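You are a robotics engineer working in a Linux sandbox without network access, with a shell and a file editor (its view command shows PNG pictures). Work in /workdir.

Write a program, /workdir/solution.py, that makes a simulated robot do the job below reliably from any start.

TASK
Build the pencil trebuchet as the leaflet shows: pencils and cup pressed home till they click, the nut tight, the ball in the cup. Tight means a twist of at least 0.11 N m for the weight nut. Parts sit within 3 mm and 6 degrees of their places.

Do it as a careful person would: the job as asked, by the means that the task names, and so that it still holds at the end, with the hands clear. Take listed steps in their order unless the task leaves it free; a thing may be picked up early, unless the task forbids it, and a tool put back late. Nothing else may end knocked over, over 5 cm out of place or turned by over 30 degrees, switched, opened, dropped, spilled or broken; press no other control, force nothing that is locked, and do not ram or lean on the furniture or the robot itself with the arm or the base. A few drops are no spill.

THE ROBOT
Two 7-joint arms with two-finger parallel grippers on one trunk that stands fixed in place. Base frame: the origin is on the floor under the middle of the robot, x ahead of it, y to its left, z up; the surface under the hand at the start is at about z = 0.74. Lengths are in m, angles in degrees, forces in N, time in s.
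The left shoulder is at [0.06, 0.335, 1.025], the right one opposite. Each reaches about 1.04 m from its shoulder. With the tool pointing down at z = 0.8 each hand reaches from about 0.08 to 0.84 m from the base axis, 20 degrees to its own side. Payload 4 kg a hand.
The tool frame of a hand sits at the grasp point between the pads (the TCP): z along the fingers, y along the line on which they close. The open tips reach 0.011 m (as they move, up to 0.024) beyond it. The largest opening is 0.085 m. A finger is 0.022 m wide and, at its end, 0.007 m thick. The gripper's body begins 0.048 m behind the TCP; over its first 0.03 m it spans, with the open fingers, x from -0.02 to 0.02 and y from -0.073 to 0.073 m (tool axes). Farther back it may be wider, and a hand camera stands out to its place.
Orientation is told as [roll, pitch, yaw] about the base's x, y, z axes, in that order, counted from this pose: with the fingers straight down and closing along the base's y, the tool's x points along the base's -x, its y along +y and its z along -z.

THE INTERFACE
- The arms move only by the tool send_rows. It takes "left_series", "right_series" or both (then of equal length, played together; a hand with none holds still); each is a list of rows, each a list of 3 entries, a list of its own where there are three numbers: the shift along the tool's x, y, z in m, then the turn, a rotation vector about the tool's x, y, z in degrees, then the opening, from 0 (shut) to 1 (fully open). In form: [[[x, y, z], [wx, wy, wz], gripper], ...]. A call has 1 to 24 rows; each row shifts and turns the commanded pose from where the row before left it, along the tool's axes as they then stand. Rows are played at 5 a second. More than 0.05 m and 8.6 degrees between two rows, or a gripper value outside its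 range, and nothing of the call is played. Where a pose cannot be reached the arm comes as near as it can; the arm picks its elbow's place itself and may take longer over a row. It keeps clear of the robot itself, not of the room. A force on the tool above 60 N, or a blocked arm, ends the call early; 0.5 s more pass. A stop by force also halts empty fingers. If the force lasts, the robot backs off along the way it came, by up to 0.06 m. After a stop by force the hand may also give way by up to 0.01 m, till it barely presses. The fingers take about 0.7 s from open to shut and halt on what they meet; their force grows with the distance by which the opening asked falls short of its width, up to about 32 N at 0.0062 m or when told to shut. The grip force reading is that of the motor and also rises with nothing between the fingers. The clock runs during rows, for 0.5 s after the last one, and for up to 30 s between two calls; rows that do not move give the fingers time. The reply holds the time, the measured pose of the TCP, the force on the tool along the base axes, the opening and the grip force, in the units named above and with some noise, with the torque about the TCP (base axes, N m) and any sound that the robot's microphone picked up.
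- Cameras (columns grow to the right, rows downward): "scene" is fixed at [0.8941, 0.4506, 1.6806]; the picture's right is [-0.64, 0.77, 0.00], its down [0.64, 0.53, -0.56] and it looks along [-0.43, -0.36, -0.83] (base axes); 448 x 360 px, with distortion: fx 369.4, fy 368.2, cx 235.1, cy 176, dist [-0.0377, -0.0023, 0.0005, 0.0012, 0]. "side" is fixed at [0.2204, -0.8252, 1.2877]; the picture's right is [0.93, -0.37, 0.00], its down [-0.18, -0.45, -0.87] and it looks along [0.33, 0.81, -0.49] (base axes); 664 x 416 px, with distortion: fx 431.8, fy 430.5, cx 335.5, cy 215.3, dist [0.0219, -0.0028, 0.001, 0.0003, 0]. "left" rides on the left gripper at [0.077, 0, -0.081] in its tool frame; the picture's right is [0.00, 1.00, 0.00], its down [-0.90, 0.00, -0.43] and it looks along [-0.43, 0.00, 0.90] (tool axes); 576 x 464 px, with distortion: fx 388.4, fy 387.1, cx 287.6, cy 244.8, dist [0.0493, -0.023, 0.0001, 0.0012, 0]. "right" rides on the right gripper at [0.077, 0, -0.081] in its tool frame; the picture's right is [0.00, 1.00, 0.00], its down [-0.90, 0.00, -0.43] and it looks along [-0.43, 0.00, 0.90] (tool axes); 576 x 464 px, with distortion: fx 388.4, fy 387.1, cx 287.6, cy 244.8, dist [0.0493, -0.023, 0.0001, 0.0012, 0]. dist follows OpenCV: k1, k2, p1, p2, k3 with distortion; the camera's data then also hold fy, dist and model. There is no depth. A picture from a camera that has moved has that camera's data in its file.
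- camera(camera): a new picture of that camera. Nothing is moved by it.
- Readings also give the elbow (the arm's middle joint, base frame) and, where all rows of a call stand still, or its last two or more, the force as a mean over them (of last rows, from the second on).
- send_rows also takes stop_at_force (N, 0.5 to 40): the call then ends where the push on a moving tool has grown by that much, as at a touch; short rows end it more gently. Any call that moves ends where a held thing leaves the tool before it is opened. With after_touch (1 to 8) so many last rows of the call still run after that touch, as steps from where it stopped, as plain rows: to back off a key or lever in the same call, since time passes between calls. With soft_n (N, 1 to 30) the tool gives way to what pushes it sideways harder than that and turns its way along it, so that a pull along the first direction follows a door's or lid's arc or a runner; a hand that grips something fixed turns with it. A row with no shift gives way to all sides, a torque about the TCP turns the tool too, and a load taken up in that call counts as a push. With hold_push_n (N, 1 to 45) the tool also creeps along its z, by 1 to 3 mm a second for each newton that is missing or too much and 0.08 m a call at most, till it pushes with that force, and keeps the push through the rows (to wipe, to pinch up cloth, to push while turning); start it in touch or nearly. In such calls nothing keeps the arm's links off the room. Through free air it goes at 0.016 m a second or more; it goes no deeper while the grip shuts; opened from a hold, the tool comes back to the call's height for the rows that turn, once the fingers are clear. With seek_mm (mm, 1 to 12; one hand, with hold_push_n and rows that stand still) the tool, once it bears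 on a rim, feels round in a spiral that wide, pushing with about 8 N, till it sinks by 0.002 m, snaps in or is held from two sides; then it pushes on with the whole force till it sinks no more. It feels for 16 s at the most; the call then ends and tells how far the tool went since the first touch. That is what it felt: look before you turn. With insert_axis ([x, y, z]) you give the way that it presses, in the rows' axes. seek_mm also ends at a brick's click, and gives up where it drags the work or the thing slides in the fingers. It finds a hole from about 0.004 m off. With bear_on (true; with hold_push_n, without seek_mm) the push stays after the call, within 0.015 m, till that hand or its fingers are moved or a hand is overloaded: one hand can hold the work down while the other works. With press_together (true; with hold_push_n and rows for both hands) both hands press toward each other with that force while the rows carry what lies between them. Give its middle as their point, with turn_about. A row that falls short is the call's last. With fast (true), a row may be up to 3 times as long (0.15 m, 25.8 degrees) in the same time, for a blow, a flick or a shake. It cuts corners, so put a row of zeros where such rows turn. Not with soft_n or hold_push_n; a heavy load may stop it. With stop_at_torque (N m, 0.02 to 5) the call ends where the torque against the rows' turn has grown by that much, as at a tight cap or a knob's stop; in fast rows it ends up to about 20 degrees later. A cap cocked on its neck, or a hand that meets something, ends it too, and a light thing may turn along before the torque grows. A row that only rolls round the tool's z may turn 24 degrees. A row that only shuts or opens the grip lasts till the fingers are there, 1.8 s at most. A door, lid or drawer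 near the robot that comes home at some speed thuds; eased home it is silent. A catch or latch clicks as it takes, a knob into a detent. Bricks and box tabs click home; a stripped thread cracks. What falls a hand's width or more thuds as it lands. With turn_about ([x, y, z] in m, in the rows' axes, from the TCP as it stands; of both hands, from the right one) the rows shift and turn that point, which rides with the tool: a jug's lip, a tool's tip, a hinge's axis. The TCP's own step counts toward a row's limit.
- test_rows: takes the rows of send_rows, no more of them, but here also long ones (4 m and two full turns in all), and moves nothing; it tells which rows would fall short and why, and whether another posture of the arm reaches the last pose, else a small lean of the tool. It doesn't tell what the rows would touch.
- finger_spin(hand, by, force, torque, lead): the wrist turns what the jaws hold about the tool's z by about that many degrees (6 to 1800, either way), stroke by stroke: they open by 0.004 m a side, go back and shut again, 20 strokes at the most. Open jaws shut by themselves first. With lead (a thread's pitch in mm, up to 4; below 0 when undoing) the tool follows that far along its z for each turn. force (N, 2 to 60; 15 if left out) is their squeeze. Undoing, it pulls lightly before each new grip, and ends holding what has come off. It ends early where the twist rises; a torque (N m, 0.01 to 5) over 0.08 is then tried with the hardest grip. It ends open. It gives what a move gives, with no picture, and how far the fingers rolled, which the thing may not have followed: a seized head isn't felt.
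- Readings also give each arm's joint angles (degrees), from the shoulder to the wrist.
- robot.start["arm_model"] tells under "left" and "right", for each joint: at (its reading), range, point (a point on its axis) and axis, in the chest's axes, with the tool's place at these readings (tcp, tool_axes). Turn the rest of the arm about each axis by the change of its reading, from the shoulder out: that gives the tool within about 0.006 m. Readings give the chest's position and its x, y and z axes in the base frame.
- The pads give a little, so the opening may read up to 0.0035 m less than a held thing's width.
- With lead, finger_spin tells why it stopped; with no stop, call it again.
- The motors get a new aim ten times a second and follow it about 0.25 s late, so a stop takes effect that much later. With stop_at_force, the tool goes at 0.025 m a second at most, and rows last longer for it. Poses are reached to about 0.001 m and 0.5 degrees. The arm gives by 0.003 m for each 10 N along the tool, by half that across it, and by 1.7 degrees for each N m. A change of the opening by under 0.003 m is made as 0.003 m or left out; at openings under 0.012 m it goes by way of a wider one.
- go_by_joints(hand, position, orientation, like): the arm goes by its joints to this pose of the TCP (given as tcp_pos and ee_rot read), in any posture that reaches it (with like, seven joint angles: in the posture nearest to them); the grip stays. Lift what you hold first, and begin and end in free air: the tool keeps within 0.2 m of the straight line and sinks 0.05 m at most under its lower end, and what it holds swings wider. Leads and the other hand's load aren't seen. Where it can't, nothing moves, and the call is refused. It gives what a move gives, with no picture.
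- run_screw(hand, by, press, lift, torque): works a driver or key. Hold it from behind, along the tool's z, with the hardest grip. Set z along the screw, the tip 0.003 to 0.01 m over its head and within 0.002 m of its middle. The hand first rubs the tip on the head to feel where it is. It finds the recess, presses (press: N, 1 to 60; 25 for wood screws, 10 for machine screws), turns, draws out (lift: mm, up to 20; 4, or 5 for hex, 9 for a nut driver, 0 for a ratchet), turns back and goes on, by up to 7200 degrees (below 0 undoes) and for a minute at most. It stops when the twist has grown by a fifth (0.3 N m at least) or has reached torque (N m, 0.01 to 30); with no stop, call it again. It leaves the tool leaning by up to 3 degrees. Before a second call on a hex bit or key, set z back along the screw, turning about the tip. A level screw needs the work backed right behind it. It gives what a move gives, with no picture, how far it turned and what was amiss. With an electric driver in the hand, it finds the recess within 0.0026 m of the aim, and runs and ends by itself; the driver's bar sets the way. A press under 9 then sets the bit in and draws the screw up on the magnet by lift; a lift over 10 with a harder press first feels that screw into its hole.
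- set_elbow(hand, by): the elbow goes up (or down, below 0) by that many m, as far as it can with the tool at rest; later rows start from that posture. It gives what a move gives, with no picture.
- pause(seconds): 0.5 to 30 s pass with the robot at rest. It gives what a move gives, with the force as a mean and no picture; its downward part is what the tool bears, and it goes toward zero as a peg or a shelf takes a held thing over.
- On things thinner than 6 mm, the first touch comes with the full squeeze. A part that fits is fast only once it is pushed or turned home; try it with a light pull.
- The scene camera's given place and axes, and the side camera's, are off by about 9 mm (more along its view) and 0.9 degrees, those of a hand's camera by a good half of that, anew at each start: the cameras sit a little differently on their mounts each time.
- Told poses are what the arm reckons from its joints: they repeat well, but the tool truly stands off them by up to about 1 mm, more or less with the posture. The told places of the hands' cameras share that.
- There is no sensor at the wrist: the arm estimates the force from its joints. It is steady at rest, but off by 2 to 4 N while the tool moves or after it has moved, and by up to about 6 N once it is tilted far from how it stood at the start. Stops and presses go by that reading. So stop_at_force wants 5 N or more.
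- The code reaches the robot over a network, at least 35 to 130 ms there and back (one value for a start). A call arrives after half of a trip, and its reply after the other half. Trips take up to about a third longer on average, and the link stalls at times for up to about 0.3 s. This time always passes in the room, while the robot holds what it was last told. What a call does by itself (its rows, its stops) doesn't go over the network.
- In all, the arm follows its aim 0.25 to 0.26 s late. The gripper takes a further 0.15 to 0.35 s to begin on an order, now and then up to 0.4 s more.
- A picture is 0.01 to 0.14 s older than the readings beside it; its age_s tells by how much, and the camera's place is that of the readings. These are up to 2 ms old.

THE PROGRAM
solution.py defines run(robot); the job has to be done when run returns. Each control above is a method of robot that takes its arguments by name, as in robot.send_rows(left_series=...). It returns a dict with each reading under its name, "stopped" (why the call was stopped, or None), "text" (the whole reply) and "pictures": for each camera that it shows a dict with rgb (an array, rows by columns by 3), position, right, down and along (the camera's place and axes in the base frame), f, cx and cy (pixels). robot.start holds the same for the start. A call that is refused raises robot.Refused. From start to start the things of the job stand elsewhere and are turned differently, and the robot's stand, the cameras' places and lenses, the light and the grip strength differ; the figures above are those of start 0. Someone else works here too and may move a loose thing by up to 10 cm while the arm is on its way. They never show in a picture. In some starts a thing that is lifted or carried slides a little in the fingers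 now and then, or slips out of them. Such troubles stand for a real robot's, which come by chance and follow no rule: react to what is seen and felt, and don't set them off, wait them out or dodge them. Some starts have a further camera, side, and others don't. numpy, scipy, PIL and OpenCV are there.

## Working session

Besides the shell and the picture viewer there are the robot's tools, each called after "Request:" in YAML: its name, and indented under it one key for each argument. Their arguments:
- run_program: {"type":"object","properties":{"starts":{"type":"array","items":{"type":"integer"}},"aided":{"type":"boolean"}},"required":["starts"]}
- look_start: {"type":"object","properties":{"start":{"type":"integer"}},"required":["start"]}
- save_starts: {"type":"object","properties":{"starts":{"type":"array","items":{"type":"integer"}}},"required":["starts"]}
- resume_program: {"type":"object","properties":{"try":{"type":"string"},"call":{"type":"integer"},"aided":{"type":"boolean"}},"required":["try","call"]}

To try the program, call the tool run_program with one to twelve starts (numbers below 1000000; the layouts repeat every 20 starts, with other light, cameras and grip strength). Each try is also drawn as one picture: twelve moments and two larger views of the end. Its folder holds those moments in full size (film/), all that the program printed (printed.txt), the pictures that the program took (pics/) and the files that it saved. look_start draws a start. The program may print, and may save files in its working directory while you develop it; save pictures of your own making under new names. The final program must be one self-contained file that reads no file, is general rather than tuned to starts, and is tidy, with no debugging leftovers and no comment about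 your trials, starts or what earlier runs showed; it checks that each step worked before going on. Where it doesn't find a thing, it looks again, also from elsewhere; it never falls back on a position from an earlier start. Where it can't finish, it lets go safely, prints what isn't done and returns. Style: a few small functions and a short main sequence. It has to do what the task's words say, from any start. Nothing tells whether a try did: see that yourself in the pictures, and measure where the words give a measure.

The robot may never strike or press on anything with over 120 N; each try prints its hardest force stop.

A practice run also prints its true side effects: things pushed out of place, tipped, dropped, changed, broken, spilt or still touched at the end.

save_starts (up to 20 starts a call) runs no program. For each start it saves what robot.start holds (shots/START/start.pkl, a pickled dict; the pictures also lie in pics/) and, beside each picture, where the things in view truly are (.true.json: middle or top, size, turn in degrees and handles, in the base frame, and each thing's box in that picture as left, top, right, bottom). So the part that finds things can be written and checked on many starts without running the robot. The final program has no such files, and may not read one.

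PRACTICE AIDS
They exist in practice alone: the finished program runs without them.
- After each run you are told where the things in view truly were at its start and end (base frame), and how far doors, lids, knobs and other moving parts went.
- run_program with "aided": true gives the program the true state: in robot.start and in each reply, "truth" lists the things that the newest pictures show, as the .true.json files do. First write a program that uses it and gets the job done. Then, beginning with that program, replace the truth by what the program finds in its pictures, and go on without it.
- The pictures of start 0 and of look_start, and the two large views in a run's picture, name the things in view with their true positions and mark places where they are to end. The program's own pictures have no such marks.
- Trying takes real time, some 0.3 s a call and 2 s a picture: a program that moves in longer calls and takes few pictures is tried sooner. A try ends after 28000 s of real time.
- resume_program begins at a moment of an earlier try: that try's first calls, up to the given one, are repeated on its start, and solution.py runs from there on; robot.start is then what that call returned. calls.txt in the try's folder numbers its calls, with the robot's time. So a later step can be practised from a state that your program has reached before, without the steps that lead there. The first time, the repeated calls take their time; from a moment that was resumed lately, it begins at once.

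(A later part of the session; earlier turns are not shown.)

```bash
cd /workdir; cat src/e_hand.py src/f_cell.py
```

```text
# ---------------------------------------------------------------- moving

DOWN = np.diag([-1.0, 1.0, -1.0, 1.0])
ROOM = 4.0
GIRTH = np.array([0, 0, 60, 85, 60, 60, 60])
BULK = Shape([box(-55, 105, -75, 75, -330, -48)])


def fill(x, y0, y1, z0, z1, step):
    """Points through a box and through its mirror image in y."""
    axes = [np.linspace(a, b, int(np.ceil((b - a) / step)) + 1) for a, b in (x, (y0, y1), (z0, z1))]
    points = np.stack(np.meshgrid(*axes), -1).reshape(-1, 3)
    return np.vstack([points, points * [1, -1, 1]])


@lru_cache(None)
def envelope(width, room):
    """Points of the fingers, as they close on a width from some room on each side, and points of the hand behind them."""
    w, t = width / 2, tip(width)
    tips = [fill((-11, 11), w, w + room + 7.5, t, t, 3), fill((-11, 11), w, w + room + 13, t - 36, t - 6, 6)]
    body = [fill((-15, 15), w + 10, w + room + 26, t - 40, t - 40, 10), fill((-20, 20), 5, 62 + w / 4, -72, -48, 12),
            fill((-52, 38), 6, 18, -122, -82, 14), fill((-28, 28), 30, 30, -150, -98, 14), fill((68, 103), 5, 15, -118, -84, 12),
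            fill((38, 80), 7, 48, -175, -140, 15), fill((-45, 45), 15, 45, -350, -170, 30)]
    return np.vstack(tips), np.vstack(body)


def between(A, B, step, other_way=False):
    """Poses from A to B in steps that a row allows; the tool swings the short way and rolls either way."""
    swing = A[:3, :3].T @ unit(np.cross(A[:3, 2], B[:3, 2])) * angle(A[:3, 2], B[:3, 2])
    roll = rotvec(inv(A @ turn(swing)) @ B)[2]
    roll -= np.copysign(360, roll) * other_way
    count = int(max(apart(A, B) / step, np.hypot(np.linalg.norm(swing), roll) / 8) + 0.999) or 1
    k = np.arange(1, count + 1) / count
    return shift(np.outer(k, B[:3, 3] - A[:3, 3])) @ A @ turn(swing, k) @ turn(Z, roll * k)


class Hand:
    def __init__(self, robot, name):
        self.robot, self.name, self.side = robot, name, 1 if name == 'left' else -1
        self.model = {key: np.array(value) for key, value in robot.start['arm_model'][name].items()}
        self.model['point'] = 1000 * (self.model['point'] + robot.start['chest position'])
        self.mount, self.balance, self.wall = MOUNT, np.ones(3), 550.0
        self.opening, self.part, self.held, self.shunned = 85.0, None, None, []
        self.ready = self.busy = self.clicked = False
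        self.read(robot.start)
        self.first = self.aim = self.pose

    def read(self, reply):
        roll, pitch, yaw = reply[self.name + '_ee_rot']
        self.pose = shift(np.multiply(reply[self.name + '_tcp_pos'], 1000)) @ turn(Z, yaw) @ turn(Y, pitch) @ turn(X, roll) @ DOWN
        self.width, self.force = 1000 * reply[self.name + '_grip_width'], np.array(reply[self.name + '_ft_force'])
        self.joints = np.array(reply[self.name + '_joint angles'])
        self.holds = reply[self.name + '_grasp_force'] > 0.5 and self.width > 3
        self.clicked |= 'snap' in reply['text'] or 'click' in reply['text']
        if self.part:
            self.part.pose = self.pose @ self.held
        return reply

    def posture(self, T):
        """With the elbow at its top: the wrist's distance from the shoulder, its bend, its roll and the forearm's twist."""
        z = T[..., :3, 2]
        span = T[..., :3, 3] - 310 * z - self.model['point'][1]
        length, u = np.linalg.norm(span, axis=-1, keepdims=True), unit(span)
        a = np.minimum((421 ** 2 - 314 ** 2 + length ** 2) / (2 * length), 421)
        forearm = unit(span - a * u - np.sqrt(421 ** 2 - a * a) * unit(Z - u[..., 2:] * u))
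        roll = np.arctan2(np.sum(forearm * T[..., :3, 1], -1), np.sum(forearm * T[..., :3, 0], -1))
        across = unit(np.cross(Z, u))
        twist = np.arctan2(np.sum(z * across, -1), np.sum(z * np.cross(across, forearm), -1))
        return length[..., 0], angle(forearm, z), np.degrees(roll), np.degrees(twist)

    def strain(self, T):
        """0 for a pose that is easy to hold, 1 at the edge of what the arm may do."""
        length, bend, roll, twist = self.posture(T)
        wrist = T[..., :3, 3] - 310 * T[..., :3, 2]
        shunned = sum((apart(T, pose) < 90) & (np.sum(T[..., :3, :3] * pose[:3, :3], (-1, -2)) > 2.85) for pose in self.shunned)
        return np.max([(length - 660) / 60, (350 - length) / 80, (bend - 90) / 20, (28 - bend) / 20, (abs(roll) - 120) / 30,
                       (abs(twist) - 95) / 35, (wrist[..., 1] - self.wall + 130) / 50, (T[..., 1, 3] - self.wall + 150) / 45,
                       (-self.side * T[..., 1, 3] - 100) / 130, (240 - wrist[..., 0]) / 110, 0 * length], 0) + 0.9 * shunned

    def linkage(self, joints):
        M, points, axes = SAME, [], []
        for point, axis, by in zip(self.model['point'], self.model['axis'], joints - self.model['at']):
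            points.append(apply(M, point))
            axes.append(M[:3, :3] @ axis)
            step = nudge(np.r_[0, 0, 0, axis * by])
            step[:3, 3] = point - step[:3, :3] @ point
            M = M @ step
        return M @ self.first, np.array(points), np.array(axes)

    def can_follow(self, poses):
        """Plays the poses on the arm's model, with the least joint motion, and watches the joints' ends and the wall."""
        joints, (low, high) = self.joints, self.model['range'].T
        spare = np.minimum(np.minimum(joints - low, high - joints) - 1, 3)
        wall = np.maximum(self.wall - GIRTH, self.linkage(joints)[1][:, 1] + 2)
        for goal in poses:
            for _ in range(2):
                T, points, axes = self.linkage(joints)
                J = np.vstack([np.cross(axes, T[:3, 3] - points).T / 1000, axes.T])
                error = np.r_[(goal[:3, 3] - T[:3, 3]) / 1000, cv2.Rodrigues(goal[:3, :3] @ T[:3, :3].T)[0].ravel()]
                joints = joints + np.degrees(J.T @ np.linalg.solve(J @ J.T + 1e-5 * np.eye(6), error))
            if (np.minimum(joints - low, high - joints) < spare).any() or apart(T, goal) > 8 or (points[:, 1] > wall).any():
                return False
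        return True

    def rows(self, poses):
        steps = inv(np.array([self.aim, *poses[:-1]])) @ np.array(poses)
        return {self.name + '_series': [[(T[:3, 3] / 1000).tolist(), rotvec(T).tolist(), min(self.opening / 85, 1.0)] for T in steps]}

    def in_reach(self, path):
        with suppress(self.robot.Refused):
            return 'short' not in self.robot.test_rows(**self.rows(path[::-(len(path) // 24 + 1)][::-1]))['text']

    def send(self, poses, **how):
        """Plays poses as rows. Returns whether a touch that was asked for ended them."""
        way, trail = unit((poses[-1] - self.aim)[:3, 3]), np.array([self.aim, *poses])
        for batch in (poses[first:first + 24] for first in range(0, len(poses), 24)):
            reply = self.read(self.robot.send_rows(**self.rows(batch), **how))
            self.aim, stopped = batch[-1], reply['stopped'] or ''
            if 'as was asked' in stopped:
                self.aim = shift(way * ((self.pose - self.aim)[:3, 3] @ way)) @ self.aim
                return True
            self.aim = self.pose if stopped else self.aim
            if 'left the tool' in stopped or self.part and not self.holds:
                raise Trouble('a part slipped in the fingers')
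            if stopped or 'leant' in reply['text']:
                self.retreat(trail)
            if stopped or 'leant' in reply['text'] or 'out of reach' in reply['text']:
                raise Trouble(f'the {self.name} arm was held up')
        return False

    def retreat(self, trail):
        """Goes back a few steps along the poses on which the hand came."""
        back = trail[:max(np.argmin(apart(trail, self.pose) + angle(trail[:, :3, 2], self.pose[:3, 2])), 1)][::-1][:4]
        self.read(self.robot.send_rows(**self.rows([*between(self.aim, back[0], 20), *back[1:]])))
        self.aim = self.pose

    def move(self, T, step=30, **how):
        return self.send(between(self.aim, T, step), **how)

    def settle(self, T, point=0 * Z, way=Z):
        """Brings a point of the tool frame to where it is at pose T. The arm ignores small corrections and its joints
        stick, so each try backs off a little and comes in the same way again."""
        aim, aside = T, 2.6 * unit(np.cross(way, [1, 0.4 * self.side, 0]))
        aside = aside + np.cross(way, aside)
        for _ in range(4):
            self.send([*between(self.aim, shift(6 * way + aside) @ aim, 10), *shift(np.outer([6, 3, 0], way)) @ aim])
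            off = apply(T, point) - apply(self.pose, point)
            if np.linalg.norm(np.cross(off, way)) < 0.25:
                break
            aim = shift(off) @ aim

    def set_opening(self, opening):
        self.opening = opening
        self.send([self.aim])

    def squeeze(self, opening):
        """Closes the fingers till they are at rest. On a soft part they may lose their touch and find it again."""
        for _ in range(5):
            before = self.width
            with suppress(Trouble):
                self.set_opening(opening)
                if abs(self.width - before) < 0.4:
                    return

    def look(self):
        self.read(self.robot.pause(seconds=0.5))
        return View(self.robot.camera(camera=self.name)['pictures'][self.name], self)

    def gap(self, poses, heights):
        """How far the hand and its load stay over everything, with a wide berth."""
        width = round(self.width if self.part else max(self.width, self.opening))
        points = list(envelope(width, 0)) + ([apply(self.held, self.part.shape.points[::3])] if self.part else [])
        return heights.gap(apply(poses, np.vstack(points)), 12)

    def route(self, T, bend, other_way, heights):
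        """A path to a pose, bent aside, that rises once, as far as needed, and comes down once."""
        level = np.r_[[self.aim], between(self.aim, T, 12, other_way)]
        level = shift(np.outer(np.sin(np.linspace(0, np.pi, len(level))), bend)) @ level
        need = np.maximum(0, 12 - self.gap(level, heights))
        need = np.maximum(need, np.maximum(np.r_[need[1:], 0], np.r_[0, need[:-1]]))
        lift = np.minimum(np.maximum.accumulate(need), np.maximum.accumulate(need[::-1])[::-1])
        lifted = shift(np.outer(lift, Z)) @ level
        path = [self.aim]
        for i, pose in enumerate(lifted):
            ends = i in (0, len(lifted) - 1)
            if ends or len(between(path[-1], lifted[i + 1], 35)) > 1 or abs(lift[i + 1] + lift[i - 1] - 2 * lift[i]) > 8:
                path += list(between(path[-1], pose, 20 if i == 0 else 35)) + [pose] * int(ends and lift[i] > 0)
        return np.array(path[1:] + list(between(path[-1], T, 15)))

    def way(self, T, heights):
        """A path that the arm can follow over and round whatever is in the way, or None."""
        short = abs(self.posture(T)[2] - self.posture(self.aim)[2]) < 180
        for other_way in (not short, short):
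            for sizes in ([0], [70, 160]):
                paths = [self.route(T, size * side, other_way, heights) for size in sizes for side in (-X, Y, -Y, X)[:1 + size]]
                for path in sorted(paths, key=lambda p: apart(p[1:], p[:-1]).sum()):
                    if path[:, 2, 3].max() < 1250 and path[:, 0, 3].min() > 150 and self.can_follow(path) and self.in_reach(path):
                        return path

    def travel(self, goals, heights):
        """Goes to the first of the goals to which there is a way, from a fresh posture if need be."""
        goals = np.reshape(goals, (-1, 4, 4))
        path = self.first_way(goals[:10], heights)
        if path is None:
            self.unwind()
            path = self.first_way(goals[:60], heights)
        if path is None:
            self.shunned += [goals[0]] * 2
            raise Trouble(f'the {self.name} arm has no way to where it should go')
        self.send(path)
        if abs(np.prod(np.sin(np.radians(self.joints[1:3])))) > 0.25:
            self.read(self.robot.set_elbow(hand=self.name, by=0.1))

    def first_way(self, goals, heights):
        return next((path for path in (self.way(T, heights) for T in goals) if path is not None), None)

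    def unwind(self):
        """Rises over everything and goes to the resting place, with the elbow on top and the joints far from their ends."""
        height = 1070 + (self.pose[2, 3] - apply(self.part.pose, self.part.shape.points)[:, 2].min() if self.part else 0)
        if self.aim[2, 3] < height:
            self.move(at(z=height - self.aim[2, 3]) @ self.aim)
        with suppress(self.robot.Refused):
            self.read(self.robot.go_by_joints(hand=self.name, position=[0.47, 0.4 * self.side, height / 1000], orientation=[0, 0, 180],
                                              like=[25 * self.side, 17, 25 * self.side, 85, -8 * self.side, 80, 0]))
            self.aim = self.pose

    def viewpoints(self, target, distance):
        """Tool poses from which the camera faces the target, from that distance or farther, and what each costs."""
        poses = combine(shift(target), ROUND, turn(Y, np.arange(-20, 31, 10)), turn(X, [-15, 0, 15]), DOWN @ LENS,
                        shift(-np.outer(distance + np.array([0, 70, 160]), Z)), inv(self.mount))
        strain = self.strain(poses)
        return poses, 3 * strain + 20 * (strain > 1) + 3 * (np.arange(len(poses)) % 3)


# ---------------------------------------------------------------- the table

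UNKNOWN = [Thing('unknown', SAME, Shape([box(250, 990, -700, 770, TABLE, 1003)]))]
FIXTURES = {'left tray': (at(-15, 275, -13), 70), 'right tray': (at(-15, -275, -13), 70), 'leaflet': (at(200, 20, -22), 90)}

# Where the trays have seats for the long parts.
SEATS = {'left tray': [('pencil', slot @ at(z=1.5)) for slot in RACK]
         + [('brace', at(x, 30, 13.7) @ turn(Z, 90)) for x in (-67, -12)],
         'right tray': [('prop', at(110, -70)), ('arm', at(30, 60, 17.7))]}


class Cell:
    """Both hands and what is known of the table: the fixtures, the loose parts and the parts that are built in."""

    def __init__(self, robot):
        self.hands = self.left, self.right = Hand(robot, 'left'), Hand(robot, 'right')
        self.fixtures, self.loose, self.built, self.lost = {}, [], [], None

    @property
    def middle(self):
        return np.mean([tray.middle for tray in self.things('left tray', 'right tray')], 0)

    def things(self, *kinds):
        return [thing for thing in [*self.fixtures.values(), *self.built, *self.loose] if not kinds or thing.kind in kinds]

    def work(self, *kinds):
        return [thing for thing in [self.fixtures['base'], *self.built] if not kinds or thing.kind in kinds]

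    def neighbours(self, part):
        return [thing for thing in self.things()
                if thing is not part and np.linalg.norm(thing.middle - part.middle) < thing.shape.radius + part.shape.radius + 80]

    def on_base(self, part):
        return (abs(apply(inv(self.fixtures['base'].pose) @ part.pose, part.shape.points)[:, :2]) < [125, 70]).all(1).any()

    def lose(self, part):
        self.loose, self.lost = [other for other in self.loose if other is not part], part

    def heights(self, without=None, besides=()):
        return Heights([thing for thing in self.things() or UNKNOWN if thing is not without] + list(besides), self.left.wall)

    def ground(self):
        return Heights(self.fixtures.values(), 9999)

    def other(self, hand):
        return self.right if hand is self.left else self.left

    def nearest(self, point):
        return self.left if point[1] > self.fixtures['base'].middle[1] else self.right

    def park(self, hand):
        rest = at(470, 400 * hand.side, 1040) @ turn(Z, 180) @ DOWN
        if apart(hand.aim, rest) > 40:
            hand.travel(rest, self.heights(besides=[Thing('hand', self.other(hand).pose, BULK)]))

    def room_for(self, hand):
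        """Parks the other hand unless it is at work, and returns the heights that this one has to keep over."""
        other = self.other(hand)
        if not (other.part or other.busy):
            self.park(other)
        return self.heights(besides=[Thing('hand', other.pose, BULK)])

    def look_at(self, hand, target, distance, bias=None):
        """A view of the target, from above unless a bias prefers other poses."""
        heights, (poses, cost) = self.room_for(hand), hand.viewpoints(target, distance)
        slant, roll = angle((poses @ hand.mount)[:, :3, 2], -Z), hand.posture(poses)[2]
        cost += bias(poses, slant, roll) if bias else slant / 15 + abs(roll - hand.posture(hand.aim)[2]) / 200
        hand.travel(poses[np.argsort(cost + 100 * (hand.gap(poses, heights) <= 12))], heights)
        return hand.look()


def sweep(cell, hand, middle, distance=430):
    """Views of the hand's side of the table."""
    for x, y in [(-110, 20), (-110, 230), (-60, 400), (160, 400), (160, 230), (160, 20)]:
        yield cell.look_at(hand, np.array([middle[0] + x, middle[1] + y * hand.side, TABLE]), distance)


def views_round(cell, hand, target):
    """Views of one point that differ as much as they can."""
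    views = []
    for wanted, distance in [(0, 250), (80, 170), (150, 240), (0, 170), (-80, 240), (-150, 170)]:
        def bias(poses, slant, roll):
            novelty = np.min([angle(poses[:, :3, 2], T[:3, 2]) + angle((poses @ LENS)[:, :3, 2], (T @ LENS)[:3, 2]) / 2
                              for T in [DOWN] + [view.tool for view in views]], 0)
            return (abs(roll + wanted * hand.side) - novelty) / 30 + np.maximum(slant - 35, 0) / 5

        views.append(cell.look_at(hand, target, distance, bias))
    return views


def spot_base(cell):
    for x, y in [(490, 30), (420, 100), (560, 100), (560, -60), (420, -60), (490, 220), (490, -180)]:
        base = find_base(cell.look_at(cell.left if y > 0 else cell.right, np.array([x, y, TABLE]), 430))
        if base is not None:
            return flat(base)
    raise Trouble('the base is not to be seen')


def place_fixtures(cell, views, base):
    """Finds the trays and the leaflet round the base, and takes the trays' seats as filled."""
    cell.fixtures, cell.loose = {'base': Thing('base', base)}, []
    for kind, (guess, reach) in FIXTURES.items():
        pose = find_fixture(views, SHAPES[kind], shift(base[:3, 3]) @ guess, reach, reach)[0]
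        cell.fixtures[kind] = Thing(kind, pose)
        cell.loose += [Thing(part, pose @ seat) for part, seat in SEATS.get(kind, [])]


def views_of(cell, part):
    """Close views of a part from three sides."""
    hand, covers, views = cell.nearest(part.middle), cell.neighbours(part), []

    def bias(poses, slant, roll):
        eyes = (poses @ hand.mount)[:, :3, 3]
        novelty = np.min([50 + 0 * slant] + [angle(unit(eyes - part.middle), unit(view.pose[:3, 3] - part.middle)) for view in views], 0)
        return (abs(slant - 30) - novelty) / 10 + 8 * unseen(covers, eyes, part.middle) + abs(roll - hand.posture(hand.aim)[2]) / 300

    for _ in range(3):
        views.append(cell.look_at(hand, part.middle, 160 + part.shape.radius, bias))
        views[-1].covers = covers
    return views


def is_new(cell, part):
    return all(np.linalg.norm(part.middle - other.middle) > 7 for other in cell.loose + cell.built)


def examine(cell, part):
    """Finds from close by how a part rests that should be about here, and lists it. Tells whether it was there."""
    views, ground = views_of(cell, part), cell.ground()
    pose, merit = recognise(views, part.kind, [part.pose, *resting_poses(views, part.kind, part.middle, ground, 8)])
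    part = Thing(part.kind, settled(views, part.shape, pose, ground))
    if merit > 0.45 and is_new(cell, part):
        cell.loose.append(part)
    return part in cell.loose


def discover(cell, views, kind, fresh):
    """What may be parts of a kind that are not listed yet, in the fresh ones among these views. The likeliest comes first."""
    ground, tried, found = cell.ground(), [(thing.middle, 12) for thing in cell.loose + cell.built], []
    for view in views:
        view.covers = cell.things('leaflet')
    for view in fresh:
        for uv in clues(view, kind):
            spot = view.on_level(uv[None], TABLE + 12)[0]
            if not (-205 < spot[0] - cell.middle[0] < 360 and -560 < spot[1] - cell.middle[1] < 620) or ground.under(spot) > TABLE + 40:
                continue
            spot = view.on_level(uv[None], ground.under(spot) + 10)[0]
            near = sorted((v for v in views if v.shows(spot[None])[0]), key=lambda v: np.linalg.norm(v.pose[:3, 3] - spot))[:3]
            if near and all(np.linalg.norm(spot - point) > radius for point, radius in tried):
                pose, merit = recognise(near, kind, resting_poses(near, kind, spot, ground, 3))
                found.append((merit, Thing(kind, pose, sure=False)))
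                tried.append((found[-1][1].middle, SHAPES[kind].radius + 3) if merit > 0.48 else (spot, 8))
    return sorted(found, key=lambda f: -f[0])


def search(cell, kind, near):
    """Looks for a missing part round a point, then all over the table."""
    def looks():
        for offset, distance in [(0 * X, 330), (-90 * X, 300), (90 * X, 300), (110 * Y, 300), (-110 * Y, 300)]:
            target = np.r_[(near + offset)[:2], TABLE]
            yield cell.look_at(cell.nearest(target), target, distance)
        for offset, distance in [(0 * X, 430), (40 * X, 330)]:
            for hand in cell.hands:
                yield from sweep(cell, hand, base + offset, distance)

    base, views, vain = cell.fixtures['base'].middle, [], []
    for view in looks():
        views.append(view)
        for merit, part in discover(cell, views[-4:], kind, [view]):
            if merit > 0.38 and is_new(cell, part) and all(np.linalg.norm(part.middle - spot) > 10 for spot in vain):
                if examine(cell, part):
                    return
                vain.append(part.middle)
    raise Trouble(f'a {kind} is not to be found')


def survey(cell):
    """Finds everything on the table and calibrates both hand cameras on the base."""
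    for hand in cell.hands:
        hand.unwind()
    base = spot_base(cell)
    views = [view for hand in cell.hands for view in sweep(cell, hand, base[:3, 3])]
    place_fixtures(cell, views, base)
    for hand in cell.hands[::-1]:
        close = views_round(cell, hand, base[:3, 3])
        base = calibrate(hand, close + [view for view in views if view.hand is hand], base)
    place_fixtures(cell, views, base)
    cell.left.wall = cell.fixtures['left tray'].middle[1] + 355
    for kind in ('grip', 'block', 'nut', 'cup', 'ball', 'weight'):
        for merit, part in discover(cell, views, kind, views):
            if merit > 0.48 and len(cell.things(kind)) < COUNTS[kind] and is_new(cell, part):
                cell.loose.append(part)
```

```bash
cd /workdir; cat src/g_carry.py
```

```text
# ---------------------------------------------------------------- picking and carrying

NO = 50.0
FRAME = Shape([box(-35, 90, -55, 55, 0, 225), box(-165, -35, -15, 15, 0, 200)])
SQUEEZE = {'grip': 2.0, 'cup': 3.0, 'ball': 3.0}
SOME_TILT, ANY_TILT = (0, -15, 15, -30, 30), range(-135, 136, 15)


def grasps(holds, tilts, offsets=(0,)):
    """Tool poses in a part's frame, each with the width that it holds and its cost. A tilted hand meets the part near
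    the pads' lower corner, so that they reach as far down as they can."""
    found = []
    for (point, width, bites), tilt, offset in product(holds, tilts, offsets):
        lean = np.radians((tilt + 45) % 90 - 45)
        slide = np.clip(16 * np.sin(lean), -6, 6) * (abs(tilt) <= 30 and not offset)
        for rank, bite in enumerate(bites):
            reach = (bite - (11 - abs(slide)) * abs(np.sin(lean))) / np.cos(lean) - tip(width)
            found.append((point @ turn(Y, tilt) @ DOWN @ at(offset + slide, 0, reach), width, 1.5 * rank + abs(tilt) / 12 + width / 20 + abs(offset) / 2))
    return found


def stance_cost(hand, poses, width, heights, backs=(0,)):
    """What it costs to stand at each pose with the fingers round a width, and at some distances back from it."""
    strain, slant = hand.strain(poses), angle(poses[:, :3, 2], -Z)
    cost = 3 * strain + slant / 60 + (slant / 40) ** 2 + NO * ((strain > 1) | (slant > 62))
    tips, body = envelope(round(width), ROOM)
    for points, low, margins in ((tips, 0.6, (2, 5)), (body, 4.0, (7, 14))):
        for back in backs:
            left = np.flatnonzero(cost < NO)
            placed = apply(poses[left].astype(np.float32), (points - back * Z).astype(np.float32))
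            cost[left] += NO * (heights.gap(placed, margins[0]) < low) + 2 * (heights.gap(placed, margins[1]) < low) * (back == 0)
    return cost


def ways_to_take(hands, part, choices, heights):
    """The grasps in which the part can be taken, cheapest first: the cost, the hand, the grasp and its width."""
    turns, ways = SYMMETRY[part.kind], []
    for grasp, width, cost in choices:
        for hand in hands:
            taking = stance_cost(hand, combine(part.pose, turns, grasp), width, heights, (0, 20, 55))
            if taking.min() < NO:
                ways.append((cost + taking.min(), hand, turns[taking.argmin()] @ grasp, width))
    return sorted(ways, key=lambda way: way[0])


def plan(part, ways, goals, heights):
    """The cheapest of the ways that also brings the part to a goal: its cost, the hand, the grasp, its width and the goal."""
    best, turns = (NO, None, None, None, None), SYMMETRY[part.kind]
    for cost, hand, grasp, width in ways:
        if cost < best[0]:
            giving = stance_cost(hand, combine(goals, turns, grasp), width, heights)
            best = min(best, (cost + giving.min(), hand, grasp, width, goals[giving.argmin() // len(turns)]), key=lambda o: o[0])
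    return best


def sight(cell, view, part):
    """Corrects a loose part's place as this camera sees it, and tells whether it was there."""
    view.covers = cell.neighbours(part)
    move, merit = locate(view, [part], [3, 3, 0.3, 0.1, 0.1, 3], 8)
    if merit < (0.42 if view.colour_share(part.kind, move @ part.pose) > 0.3 else 0.62):
        return False
    part.pose = part.origin = move @ part.pose
    return True


def approach(cell, hand, part, grasp, width):
    """Brings the open hand before the part and finds the tool's pose at it. A part that is hidden from there is seen from above first."""
    hand.opening, planned = min(width + 30, 85), part.pose @ grasp
    before, points = planned @ at(z=-55), apply(part.pose, part.shape.points)
    hidden = unseen(cell.neighbours(part), points, (before @ hand.mount)[:3, 3]).mean() > 0.35
    if not hidden:
        hand.travel(before, cell.room_for(hand))
    if not sight(cell, cell.look_at(hand, part.middle, 150 + part.shape.radius) if hidden else hand.look(), part):
        cell.lose(part)
        hand.shunned.append(planned)
        raise Trouble(f'the {part.kind} is not where it was')
    tool = part.pose @ grasp
    if apart(tool @ at(z=-100), planned @ at(z=-100)) > 6 and stance_cost(hand, tool[None], width, cell.heights(part), (0, 20))[0] >= NO:
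        raise Trouble(f'the {part.kind} needs another grasp')
    if hidden:
        hand.travel(tool @ at(z=-55), cell.room_for(hand))
    return tool


def reach_in(hand, tool):
    hand.settle(tool @ at(z=-35), way=-tool[:3, 2])
    if hand.move(shift(tool[:3, 2] * ((tool - hand.pose)[:3, 3] @ tool[:3, 2])) @ hand.aim, 4, stop_at_force=8):
        raise Trouble('the fingers met something on their way in')


def close_on(hand, kind, width):
    for _ in range(3):
        hand.squeeze(width - SQUEEZE.get(kind, width))
        if hand.holds and -5 < hand.width - width < 2:
            return
        hand.squeeze(width + 2 * ROOM)
    raise Trouble(f'the fingers missed the {kind}')


def pick(cell, hand, part, grasp, width):
    tool = approach(cell, hand, part, grasp, width)
    cell.lose(part)
    hand.opening, hand.busy, hand.ready, hand.clicked = width + 2 * ROOM, True, False, False
    hand.shunned.append(tool)
    reach_in(hand, tool)
    if part.kind == 'pencil' and part.pose[2, 2] < 0.5:  # it slips from under the tips unless they are on the ground
        hand.move(at(z=-4.8) @ hand.aim, 1.2, stop_at_force=6)
    close_on(hand, part.kind, width)
    hand.shunned.pop()
    held = inv(hand.pose) @ part.pose
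    hand.part, hand.held, hand.busy, cell.lost = part, at(y=-(held @ grasp)[1, 3]) @ held, False, None


def check_hold(view, hand):
    """Corrects the held part's pose in the fingers."""
    move, merit = follow(view, hand.part, range(0, 13, 2), [0.3, 0.4, 1.5, 0.7, 3, 0.7], hand.pose)
    if merit < (0.3 if hand.part.kind in ('grip', 'prop') else 0.42):
        raise Trouble(f'the {hand.part.kind} sits badly in the fingers')
    hand.part.pose = move @ hand.part.pose
    hand.held = inv(hand.pose) @ hand.part.pose


def best_turn(cell, hand, goal):
    """The goal, turned so that the hand can bring its part there most easily."""
    goals = combine(goal, SYMMETRY[hand.part.kind])
    tools = goals @ inv(hand.held)
    cost = stance_cost(hand, tools, hand.width, cell.room_for(hand))
    for nut in cell.work('nut'):  # the other hand needs room over it
        cost += 10 * (np.linalg.norm((apply(tools, BULK.points) - nut.middle)[..., :2], axis=-1).min(1) < 100)
    return goals[np.argmin(cost + abs(hand.posture(tools)[2] - hand.posture(hand.aim)[2]) / 150)]


def lower(hand, height, force=6, step=2.4):
    """Lowers the held part to a height. Tells whether a touch ended that."""
    return hand.move(at(z=height - hand.part.pose[2, 3]) @ hand.aim, step, stop_at_force=force)


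def hand_over(cell, hand):
    """From here on the held part is not to be lifted. It counts as lost till it is seen again."""
    cell.lost, hand.part, hand.busy = hand.part or cell.lost, None, True


def let_go(cell, hand):
    hand_over(cell, hand)
    hand.squeeze(min(max(hand.width + 2 * ROOM + 2, hand.opening), 85))
    hand.move(hand.aim @ at(z=-45), 12)
    hand.busy = False


def put_down(cell, hand, goal):
    part, heights = hand.part, cell.room_for(hand)
    hand.travel(at(z=40) @ goal @ inv(hand.held), heights)
    hand.settle(at(z=30) @ goal @ inv(hand.held))
    lower(hand, goal[2, 3] + 2, step=4) or lower(hand, goal[2, 3] - 2, step=1.2)
    let_go(cell, hand)
    part.pose, part.origin, part.sure = goal, goal, False
    cell.loose, cell.lost = cell.loose + [part], None


def free_places(cell, part, rests, hands):
    """Poses in which a part could be left, spot by spot, on level ground about the trays and handy for these hands."""
    heights = cell.heights(part, [Thing('frame', cell.fixtures['base'].pose, FRAME)])
    rests = np.array([at(z=-apply(T, part.shape.points)[:, 2].min()) @ T for T in rests @ shift(-part.shape.middle)])
    outline = apply(rests, part.shape.points[::len(part.shape.points) // 70 + 1]) * [1, 1, 0]
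    spots = cell.middle + np.r_[grid(140, 360, 20), grid(200, 180, 20) + [60, 320, 0]]
    spots[:, 2] = heights.under(spots)
    floor = heights.under(spots[:, None, None] + outline + 6 * unit(outline)).min(-1)
    free = heights.under(spots[:, None, None] + outline, 16).max(-1) < np.minimum(floor + 1, TABLE + 11)
    tools = shift(spots + 25 * Z) @ turn(Z, 180) @ DOWN
    cost = 4 * np.min([hand.strain(tools) for hand in hands], 0) + np.linalg.norm(spots - part.middle, axis=1) / 200
    cost += (heights.under(spots, 50) > TABLE + 23) + 2 * (heights.under(spots, 90) > TABLE + 70) + np.maximum(330 - spots[:, 0], 0) / 40
    chosen = []
    for i in np.argsort(cost):
        if free[i].any() and all(np.linalg.norm(spots[i] - spots[j]) > 35 for j in chosen):
            chosen.append(i)
    return [shift(spots[i]) @ rests[free[i]] for i in chosen[:24]]


def set_aside(cell, part, hands):
    """Moves a part to where these hands can take it well: upright if that can be done, else half way there."""
    heights, holds = cell.heights(part), HOLDS[part.kind]
    choices = grasps(holds, ANY_TILT, (0, -6, 6)) + grasps(SIDE_HOLDS.get(part.kind, []), SOME_TILT)
    ways = ways_to_take(cell.hands, part, choices, heights)
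    upright = SAME[None] if len(SYMMETRY[part.kind]) > 8 else turn(Z, np.arange(0, 360, 30))
    for rests, tilts in [(upright, (0,)), (lying(X, [90], 45), (-45, 45))][part.kind == 'pencil':]:
        options = []
        for rank, goals in enumerate(free_places(cell, part, rests, hands)):
            for goal in goals if len(options) < 8 * len(rests) else []:
                option = plan(part, ways, [goal], heights)
                onward = option[0] < NO and ways_to_take(hands, Thing(part.kind, goal), grasps(holds, tilts), heights)
                if onward:
                    options.append((option[0] + onward[0][0] + rank / 10, *option[1:]))
        if options:
            _, hand, grasp, width, goal = min(options, key=lambda option: option[0])
            pick(cell, hand, part, grasp, width)
            return put_down(cell, hand, best_turn(cell, hand, goal))
    cell.lose(part)
    raise Trouble(f'the {part.kind} cannot be reached')
```

```bash
cd /workdir; cat src/h_job.py; cat dev/hook.py dev/mk.py
```

```text
# ---------------------------------------------------------------- fitting

def align(cell, view, kinds, part, search=5):
    """Moves what is known of the work onto the picture, going by parts of these kinds. Tells whether they were seen."""
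    marks = cell.work(*kinds)
    view.covers = [part] + [thing for thing in cell.work() if thing not in marks]
    move, merit = locate(view, marks, [3, 3, 0.3, 0.1, 0.1, 0.7], search)
    for thing in cell.work() if merit > 0.35 else []:
        thing.pose = move @ thing.pose
    return merit > 0.35


def find_work(cell, hand):
    """Looks for the base round where it stood."""
    base = cell.fixtures['base']
    views = [cell.look_at(hand, base.middle + offset, 460) for offset in (-50 * X, 50 * X)]
    pose, merit = find_fixture(views, base.shape, base.pose, 110, 110)
    move = flat(pose) @ inv(base.pose)
    for thing in cell.work() if merit > 0.3 else []:
        thing.pose = at(z=-move[2, 3]) @ move @ thing.pose


def place_of(cell, step):
    return cell.work(step.on)[0].pose @ step.place


def line_up(cell, hand, step):
    """Holds the part just over where it enters, true to the work as this camera sees it. Returns the part's place."""
    turned = inv(place_of(cell, step)) @ at(z=-step.short) @ best_turn(cell, hand, at(z=step.short) @ place_of(cell, step))
    tool = at(z=step.entry + step.hover) @ place_of(cell, step) @ turned @ inv(hand.held)
    hand.travel(tool @ shift(step.aside), cell.room_for(hand))
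    view = hand.look()
    check_hold(view, hand)
    if not align(cell, view, step.marks, hand.part):
        find_work(cell, hand)
        raise Trouble(f'the place for the {step.kind} was not to be seen')
    goal = place_of(cell, step) @ turned
    hand.settle(at(z=step.entry + 2.5) @ goal @ inv(hand.held), hand.held[:3, 3])
    return goal


def is_in(cell, hand, step):
    off = (hand.part.pose - place_of(cell, step))[:3, 3]
    return np.linalg.norm(off[:2]) < 5 and off[2] < step.short + step.spare


def set_down(cell, hand, step):
    """Lowers the part onto its seat. Where it stands on the rim it is lifted, and tried a little to each side."""
    level, start = line_up(cell, hand, step)[2, 3], hand.aim
    for offset in [0 * X, *(1.6 * X, -1.6 * X, 1.6 * Y, -1.6 * Y) @ start[:3, :3].T * [1, 1, 0]]:
        if offset.any():
            hand.send(between(hand.aim, start, 4))
            hand.send(shift(offset + np.outer([5, 5, 2.5, 0], Z)) @ start)
        if step.short:
            lower(hand, level + step.short, 10, 4)
        elif not lower(hand, level + 3, step=2.4 if step.entry < 25 else 3.5):
            lower(hand, level - 2.5, step=1.2)
        if is_in(cell, hand, step):
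            return
    raise Trouble(f'the {step.kind} did not go in')


def press(cell, hand, step, force):
    """Pushes the held part down bit by bit till it clicks, or till it stands the whole force at its full depth."""
    home = hand.pose[2, 3] - (hand.part.pose - place_of(cell, step))[2, 3]
    hand_over(cell, hand)
    while not hand.clicked and hand.force[2] < force and hand.pose[2, 3] > home - 8:
        hand.move(at(z=-1.2) @ hand.aim, 1.2)
    if not (hand.clicked or hand.force[2] >= force and hand.pose[2, 3] < home + 1):
        raise Trouble(f'the {step.kind} did not click')


def press_pencil(cell, hand, step):
    if not is_in(cell, hand, step):
        set_down(cell, hand, step)
    press(cell, hand, step, 34)


def screw_on(cell, hand, step):
    """Sets the nut on its thread and turns it till it has stood the twist twice. The hand drifts as it spins, so each
    round begins on the stud's axis."""
    if not is_in(cell, hand, step):
        set_down(cell, hand, step)
    hand_over(cell, hand)
    hand.set_opening(38.0)
    spot, tight = place_of(cell, step)[:3, 3] + (4.5 + tip(26)) * Z, 0
    for _ in range(14):
        hand.settle(shift(spot) @ flat(at(*-hand.pose[:3, 3]) @ hand.pose @ DOWN) @ DOWN)
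        reply = hand.read(hand.robot.finger_spin(hand=hand.name, by=540, force=15, torque=0.15, lead=0.8))
        hand.aim, tight = hand.pose, (tight + 1) * ('torque asked' in reply['text'])
        if tight == 2:
            return
    raise Trouble('the nut did not get tight')


def hold_down(cell, hand):
    """Bears on the nut, so that the throwing arm stays on its prop while the cup is pressed on."""
    heights, nut = cell.room_for(hand), cell.work('nut')[0]
    stances = combine(at(z=21.7 + tip(10)), ROUND, DOWN)
    stance = stances[stance_cost(hand, nut.pose @ stances, 10, heights).argmin()]
    hand.opening = 10.0
    hand.travel(at(z=25) @ nut.pose @ stance, heights)
    hand.busy = True
    sight(cell, hand.look(), nut)
    hand.settle(nut.pose @ stance)
    if not hand.move(at(z=-14) @ hand.aim, 1.2, stop_at_force=6):
        raise Trouble('the nut was not felt')
    for _ in range(2):
        hand.move(at(z=0.3 * (hand.force[2] - 34)) @ hand.aim, 1.2)


def press_cup(cell, hand, step):
    """Presses without a stop at touch, as that would make the other hand give way too."""
    helper, loose = cell.other(hand), not is_in(cell, hand, step)
    if loose:
        line_up(cell, hand, step)
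    hold_down(cell, helper)
    if loose:
        hand.move(at(z=line_up(cell, hand, step)[2, 3] + 2.5 - hand.part.pose[2, 3]) @ hand.aim, 1.2)
    press(cell, hand, step, 16)
    let_go(cell, hand)
    helper.move(helper.pose, 3)
    let_go(cell, helper)


def centre_arm(cell):
    """The axle has some play between the blocks. Where the throwing arm has slid aside, the closing fingers bring it back,
    and ease it off the prop for a moment so that it stays there."""
    arm = cell.work('arm')[0]
    ways = ways_to_take(cell.hands, arm, grasps(HOLDS['arm'], (0, -15, 15)), cell.heights(arm))
    for _, hand, grasp, width in ways[:1] * 3:
        hand.opening = width + 30
        hand.travel(arm.pose @ grasp @ at(z=-55), cell.room_for(hand))
        view = hand.look()
        align(cell, view, ['block'], arm)
        view.covers, arm.pose = cell.work('block', 'weight', 'nut'), cell.fixtures['base'].pose @ PIVOT
        move, merit = locate(view, [arm], [1, 2, 0.3, 0.1, 0.1, 1], 4, arm.pose)
        if merit < 0.35 or abs((inv(arm.pose) @ move @ arm.pose @ np.array([STUD, PEG]))[:, 1, 3]).max() < 1.5:
            return
        hand.opening, hand.busy = width + 2 * ROOM, True
        reach_in(hand, arm.pose @ grasp)
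        hand.squeeze(0)
        hand.send(shift(np.outer([1.5, 3, 3, 3, 1.5, 0], Z)) @ hand.aim)
        let_go(cell, hand)


# Heights over a part's place: where it enters, how far up it may stop and yet be in, and from where it slides down by itself.
Step = namedtuple('Step', 'kind on place entry spare seat marks short hover aside', defaults=(0, 22, 0 * X))
TOP, PIVOT = 159.5, at(z=170.6)

STEPS = [
    *(Step('pencil', 'base', shift(hole) @ at(z=TOP - 175), 15.5, 8, press_pencil, ['base'], hover=8, aside=14 * Y) for hole in HOLES),
    *(Step('grip', 'base', shift(hole) @ at(z=17), TOP, 40, set_down, ['pencil'], short=72) for hole in HOLES),
    *(Step('brace', 'base', at(x, 0, 39.5) @ turn(Z, 90), TOP - 34, 30, set_down, ['pencil'], short=30) for x in (24, -24)),
    *(Step('block', 'base', at(0, y, TOP - 18.3), 18.3, 7, set_down, ['pencil']) for y in (42, -42)),
    Step('prop', 'base', SOCKET @ at(z=-7), 7, 3.5, set_down, ['base']),
    Step('arm', 'base', PIVOT, 12, 3.5, set_down, ['block']),
    *(Step('weight', 'arm', STUD @ at(z=13.8 + 9 * i), 44.6 - 9 * i, 12, set_down, ['arm']) for i in range(3)),
    Step('nut', 'arm', STUD @ at(z=36.3), 17.6, 13, screw_on, ['arm']),
    Step('cup', 'arm', PEG @ at(z=2.6), 5.1, 2.5, press_cup, ['arm'], aside=-28 * X),
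    Step('ball', 'cup', at(z=20), 12, 3.5, set_down, ['cup'], short=6.5, aside=-28 * X)]


# ---------------------------------------------------------------- the job

def stuck_at_place(cell, step):
    """Looks for a part at or right over its place, and lists it. Tells whether it was there."""
    goal = place_of(cell, step)
    views = views_of(cell, Thing(step.kind, goal))
    pose, merit = max((refine(views, SHAPES[step.kind], at(z=rise) @ goal, [1.5, 1.5, 1.5, 2, 2, 2], (5, 3, 2, 2))
                       for rise in np.arange(0, step.entry + 7, 3)), key=lambda found: found[1])
    part = Thing(step.kind, pose)
    if merit > 0.45 and pose[2, 3] > goal[2, 3] - 2 and is_new(cell, part):
        cell.loose.append(part)
    return part in cell.loose


def find_again(cell, step):
    """Looks for the part whose pose is in doubt: over its place, where it came from, and then on the table."""
    part = cell.lost
    near_place, near_origin = (np.linalg.norm((pose - part.pose)[:2, 3]) < 60 for pose in (place_of(cell, step), part.origin))
    if not (near_place and stuck_at_place(cell, step) or near_origin and examine(cell, Thing(part.kind, part.origin))):
        search(cell, part.kind, part.middle)
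    cell.lost = None


def fetch(cell, step):
    """Takes a part for the step, in a grasp in which it can be fitted, and returns the hand that holds it.
    One that has fallen onto the base comes first, before it is fenced in."""
    goal = at(z=step.short) @ place_of(cell, step)
    hands = [cell.nearest(goal[:3, 3])] if step.kind == 'cup' else cell.hands
    choices = grasps(HOLDS[step.kind], {'pencil': ANY_TILT, 'cup': (0, -15, 15)}.get(step.kind, SOME_TILT))
    for _ in range(12):
        if not any(part.kind == step.kind for part in cell.loose):
            search(cell, step.kind, goal[:3, 3])
        maps = [(part, cell.heights(part)) for part in cell.loose if part.kind == step.kind]
        options = [(plan(part, ways_to_take(hands, part, choices, heights), [goal], heights), part) for part, heights in maps]
        (cost, hand, grasp, width, _), part = min(options, key=lambda option: option[0][0] - 2 * option[1].sure - 99 * cell.on_base(option[1]))
        if not part.sure:
            cell.lose(part)
            find_again(cell, step)
        elif cost < NO:
            pick(cell, hand, part, grasp, width)
            hand.ready = True
            return hand
        else:
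            set_aside(cell, part, hands)
    raise Trouble(f'the {step.kind} cannot be taken')


def sits(pose, place):
    off = (pose - place)[:3, 3]
    return np.linalg.norm(off[:2]) < 4.5 and abs(off[2]) < 2.5


def confirm(cell, hand, step):
    """Checks by eye that the part which was let go sits in its place."""
    view, part = hand.look(), Thing(step.kind, place_of(cell, step))
    align(cell, view, step.marks, part, 4)
    view.covers, part.pose = cell.work(), place_of(cell, step)
    move, merit = locate(view, [part], [1, 1, 1, 0.3, 0.3, 0.7], 3)
    if merit < 0.35 or not sits(move @ part.pose, part.pose):
        raise Trouble(f'the {part.kind} is not in its place')
    part.pose = move @ part.pose if part.kind == 'arm' else part.pose
    cell.built, cell.lost = cell.built + [part], None


def put_back(cell):
    """Returns a part that is held in no fit way to where it came from."""
    for hand in cell.hands:
        if hand.part and not hand.ready:
            put_down(cell, hand, hand.part.origin)


def fit_part(step, cell):
    put_back(cell)
    if cell.lost:
        find_again(cell, step)
    for part in cell.loose:
        if part.kind == step.kind and step.seat is set_down and sits(part.pose, place_of(cell, step)):
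            cell.loose.remove(part)
            return cell.built.append(Thing(part.kind, place_of(cell, step)))
    hand = next((hand for hand in cell.hands if hand.part), None) or fetch(cell, step)
    step.seat(cell, hand, step)
    if hand.part or hand.busy:
        let_go(cell, hand)
    confirm(cell, hand, step)


def back_off(cell):
    """Gets both hands clear of the work. A part that is still held stays in the hand."""
    for hand in sorted(cell.hands, key=lambda hand: not hand.part):
        with suppress(Trouble, hand.robot.Refused):
            if hand.part:
                hand.squeeze(hand.opening)
            if hand.part and hand.holds:
                hand.move(at(z=12) @ hand.aim, 3, stop_at_force=15)
            elif hand.part or hand.busy:
                let_go(cell, hand)


def insist(cell, name, task):
    """Tries till the task is done, and tells whether it is. After every third try a held part is taken anew."""
    for hand in cell.hands:
        hand.shunned = []
    for count in range(1, 13):
        try:
            task(cell)
            return True
        except (Trouble, cell.left.robot.Refused) as trouble:
            print(f'Try {count} to {name}: {trouble}.')
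            back_off(cell)
            for hand in cell.hands:
                hand.ready &= count % 3 > 0
    return False


JOB = [('find the parts', survey), *((f'fit the {step.kind}', partial(fit_part, step)) for step in STEPS), ('centre the arm', centre_arm)]


def run(robot):
    cv2.setNumThreads(1)
    cell, todo = Cell(robot), list(JOB)
    while todo and insist(cell, *todo[0]):
        todo.pop(0)
    with suppress(Trouble, robot.Refused):
        put_back(cell)
    for hand in cell.hands:
        with suppress(Trouble, robot.Refused):
            cell.park(hand)
    print('Not done: ' + ', '.join(name for name, _ in todo) + '.' if todo else 'The trebuchet is built.')


# ======== development hooks
import pickle as _pk, json as _js, os as _os, time as _tm, traceback as _tb, re as _re
np.set_printoptions(suppress=True, precision=1, linewidth=200)
_log = open('log.txt', 'a', buffering=1); _st = {'n': 0, 'k': 0, 't': 0}
def LOG(*a): print(_re.sub(r'\[ ', '[', _re.sub(' +', ' ', ' '.join(map(str, [f"[{_st['n']}]", *a])))), file=_log)
class Spy:
    def __init__(s, robot): s._r = robot; s.start = robot.start; s.Refused = robot.Refused
    def __getattr__(s, name):
        f = getattr(s._r, name)
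        def call(**kw):
            _st['n'] += 1
            try: r = f(**kw)
            except Exception as e:
                LOG(name, 'REFUSED', e); raise
            if name == 'camera': return r
            if name == 'test_rows':
                if 'short' in r['text']: LOG('test', r['text'][:150])
                return r
            hs = [h for h in ('left', 'right') if h + '_series' in kw or kw.get('hand') == h]
            _st['t'] = r.get('t', 0)
            if len(hs) == 1 and np.linalg.norm(r[('left' if hs[0] == 'right' else 'right') + '_ft_force']) > 9: hs.append('left' if hs[0] == 'right' else 'right')
            extra = [l for l in r['text'].split('\n') if l.strip() and not _re.match(r'(t|left_[a-z_ ]+|right_[a-z_ ]+|chest [a-z]+|head pan, tilt):', l)]
            extra = [_re.sub('the commanded pose now.*|the force on the tool changed by as much as was asked', '', l) for l in extra if 'joints allow a turn' not in l]
            if name != 'pause' or kw['seconds'] != 0.5 or len(extra) > 0:
                LOG(name[:4], *[(f'{k[0]}{len(v)}' if 'series' in k else f'{k[-5:]}={v}') for k, v in kw.items()],
                *[f"{np.array(r[h + '_tcp_pos']) * 1000} r{np.array(r[h + '_ee_rot'])} F{np.array(r[h + '_ft_force'])} w{r[h + '_grip_width'] * 1000:.1f} g{r[h + '_grasp_force']} " + (f"q{np.round(r[h + '_joint angles']).astype(int)}" if len(kw.get(h + '_series', [])) > 12 and len(kw) == 1 else '') for h in hs], '|', ' / '.join(extra))
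            return r
        return call
def _save_view(view):
    if not hasattr(view, 'tag'):
        _st['k'] += 1; view.tag = f"{_st['n']:04d}_{view.hand.name[0]}"
        cv2.imwrite(f'v{view.tag}.png', view.rgb[..., ::-1]); h = view.hand
        _pk.dump(dict(f=view.f, centre=view.centre, size=view.size, tool=view.tool, hand=h.name, mount=h.mount, balance=h.balance, width=h.width, held=h.held if h.part else None, kind=h.part and h.part.kind), open(f'v{view.tag}.pkl', 'wb'))
_look = Hand.look
def _look2(self):
    v = _look(self); _save_view(v); return v
Hand.look = _look2
_locate = locate
def locate(view, things, spread, *a, **k):
    move, merit = _locate(view, things, spread, *a, **k); _note(view, things, move, merit, 'locate'); return move, merit
def _note(view, things, move, merit, what):
    mid = np.mean([t.middle for t in things], 0)
    LOG(what, view.tag, things[0].kind, len(things), 'merit %.2f' % merit, 'at', apply(move, mid), 'd', apply(move, mid) - mid, 'rot', rotvec(move))
    f = f'o{view.tag}.jpg'
    if not hasattr(view, 'im'): view.im = cv2.resize(view.rgb[..., ::-1], None, fx=2, fy=2, interpolation=cv2.INTER_CUBIC)
    for t in things:
        for p in (view.outline(t.shape, move @ t.pose)[1] + .5) * 2 - .5: cv2.circle(view.im, tuple(np.round(p * 16).astype(int)), 12, (255, 0, 255), -1, cv2.LINE_AA, 4)
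    cv2.imwrite(f, view.im)
_follow = follow
def follow(view, thing, drops, spread, axes=SAME):
    global locate
    keep, locate = locate, _locate
    try: move, merit = _follow(view, thing, drops, spread, axes)
    finally: locate = keep
    _note(view, [thing], move, merit, 'follow'); return move, merit
_examine = examine
def examine(cell, part):
    r = _examine(cell, part); p = cell.loose[-1] if r else part
    LOG('examine', p.kind, r, p.middle, 'z-axis', 100 * p.pose[:3, 2]); return r
_init = Trouble.__init__
def _tinit(self, *a): LOG('TROUBLE', *a); _init(self, *a)
Trouble.__init__ = _tinit
def _dump(cell, name):
    rs = [h.robot for h in cell.hands]
    for h in cell.hands: h.robot = None
    def th(t): return (t.kind, t.pose)
    d = dict(n=_st['n'], hands=[{k: (th(v) if k == 'part' and v else v) for k, v in h.__dict__.items()} for h in cell.hands], fixtures=[th(t) for t in cell.fixtures.values()],
             loose=[th(t) for t in cell.loose], built=[th(t) for t in cell.built], other={k: v for k, v in cell.__dict__.items() if k not in ('hands', 'left', 'right', 'fixtures', 'loose', 'built')})
    _pk.dump(d, open(name, 'wb'))
    for h, r in zip(cell.hands, rs): h.robot = r
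def _load(robot, name):
    d = _pk.load(open(name, 'rb')); cell = object.__new__(_Cell); cell.hands = []
    for hd in d['hands']:
        h = object.__new__(Hand); h.__dict__.update(hd); h.robot = robot; h.ready, h.shunned, h.clicked = False, [], False; h.part = h.part and Thing(*h.part); cell.hands.append(h)
    cell.hands = cell.left, cell.right = tuple(cell.hands); cell.lost = None
    cell.fixtures = {k: Thing(k, T) for k, T in d['fixtures']}; cell.loose = [Thing(*t) for t in d['loose']]; cell.built = [Thing(*t) for t in d['built']]
    _st['n'] = d['n']; return cell
_insist, _run, _Cell, _ALL = insist, run, Cell, list(JOB)
def insist(cell, name, task):
    i = [t is task for _, t in _ALL].index(True) - 1
    if i >= 0: _dump(cell, f'ck{i:02d}.pkl')
    _st['step'] = i; LOG(f'===== step {i} {name} cpu {_tm.process_time():.0f}')
    if i == 0: LOG('loose', *[f'{t.kind} {t.middle} t{angle(t.pose[:3, 2], Z):.0f};' for t in cell.things()])
    return _insist(cell, name, task)
def run(robot):
    global Cell, JOB
    robot = Spy(robot); JOB = _ALL[:_UNTIL + 1]
    if _RESUME:
        Cell = lambda r: _load(r, _RESUME); JOB = JOB[int(_RESUME[-6:-4]) + 1:]
    _park = _Cell.park
    try:
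        if _EXPERIMENT: exec(open(_EXPERIMENT).read(), globals()); experiment(Cell(robot))
        else: _run(robot)
    except Exception:
        LOG(_tb.format_exc()); print(_tb.format_exc().strip().split('\n')[-1])
    print(f"step {_st.get('step')} calls {_st['n']} t {_st['t']} cpu {_tm.process_time():.0f}")
_send = Hand.send
def _send2(self, poses, **how):
    if 'drops' not in _st:
        rng = _st['rng'] = np.random.default_rng(int(abs(self.first[:3, 3]).sum() * 100)); _st['drops'] = [int(rng.choice(g)) for g in _DROPS]; _st['drops'] and LOG('drops', _st['drops'])
    if self.part and self.ready and _st.get('step') in _st['drops'] and len(poses) > 8:
        _st['drops'].remove(_st['step']); k = int(_st['rng'].integers(4, 9)); rows = self.rows(poses[:k + 2])
        for r in rows[self.name + '_series'][k:]: r[2] = min((self.width + 25) / 85, 1)
        self.read(self.robot.send_rows(**rows)); self.aim = self.pose; self.read(self.robot.pause(seconds=1))
        raise Trouble('dropped on purpose')
    return _send(self, poses, **how)
Hand.send = _send2
"""mk.py [final] [ck=path] [until=n] [exp=file]"""
import sys, glob, pickle
a = dict(x.split('=') if '=' in x else (x, 1) for x in sys.argv[1:])
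src = ''.join(open(f).read() for f in sorted(glob.glob('/workdir/src/*.py')))
if 'final' not in a:
    ck = a.get('ck') and '/workdir/runs/' + a['ck'] + '.pkl'
    src += f"\n_RESUME, _UNTIL, _EXPERIMENT = {ck!r}, {int(a.get('until', 99))}, {a.get('exp') and '/workdir/dev/' + a['exp']!r}\n" + open('/workdir/dev/hook.py').read()
    src += f"_DROPS = {[[int(i) for i in g.split(',')] for g in a.get('drop', '').split('/') if g]}\n"
    if ck: print('call', pickle.load(open(ck, 'rb'))['n'])
open('/workdir/solution.py', 'w').write(src); compile(src, 'solution.py', 'exec'); print(len(src.splitlines()), 'lines')
```

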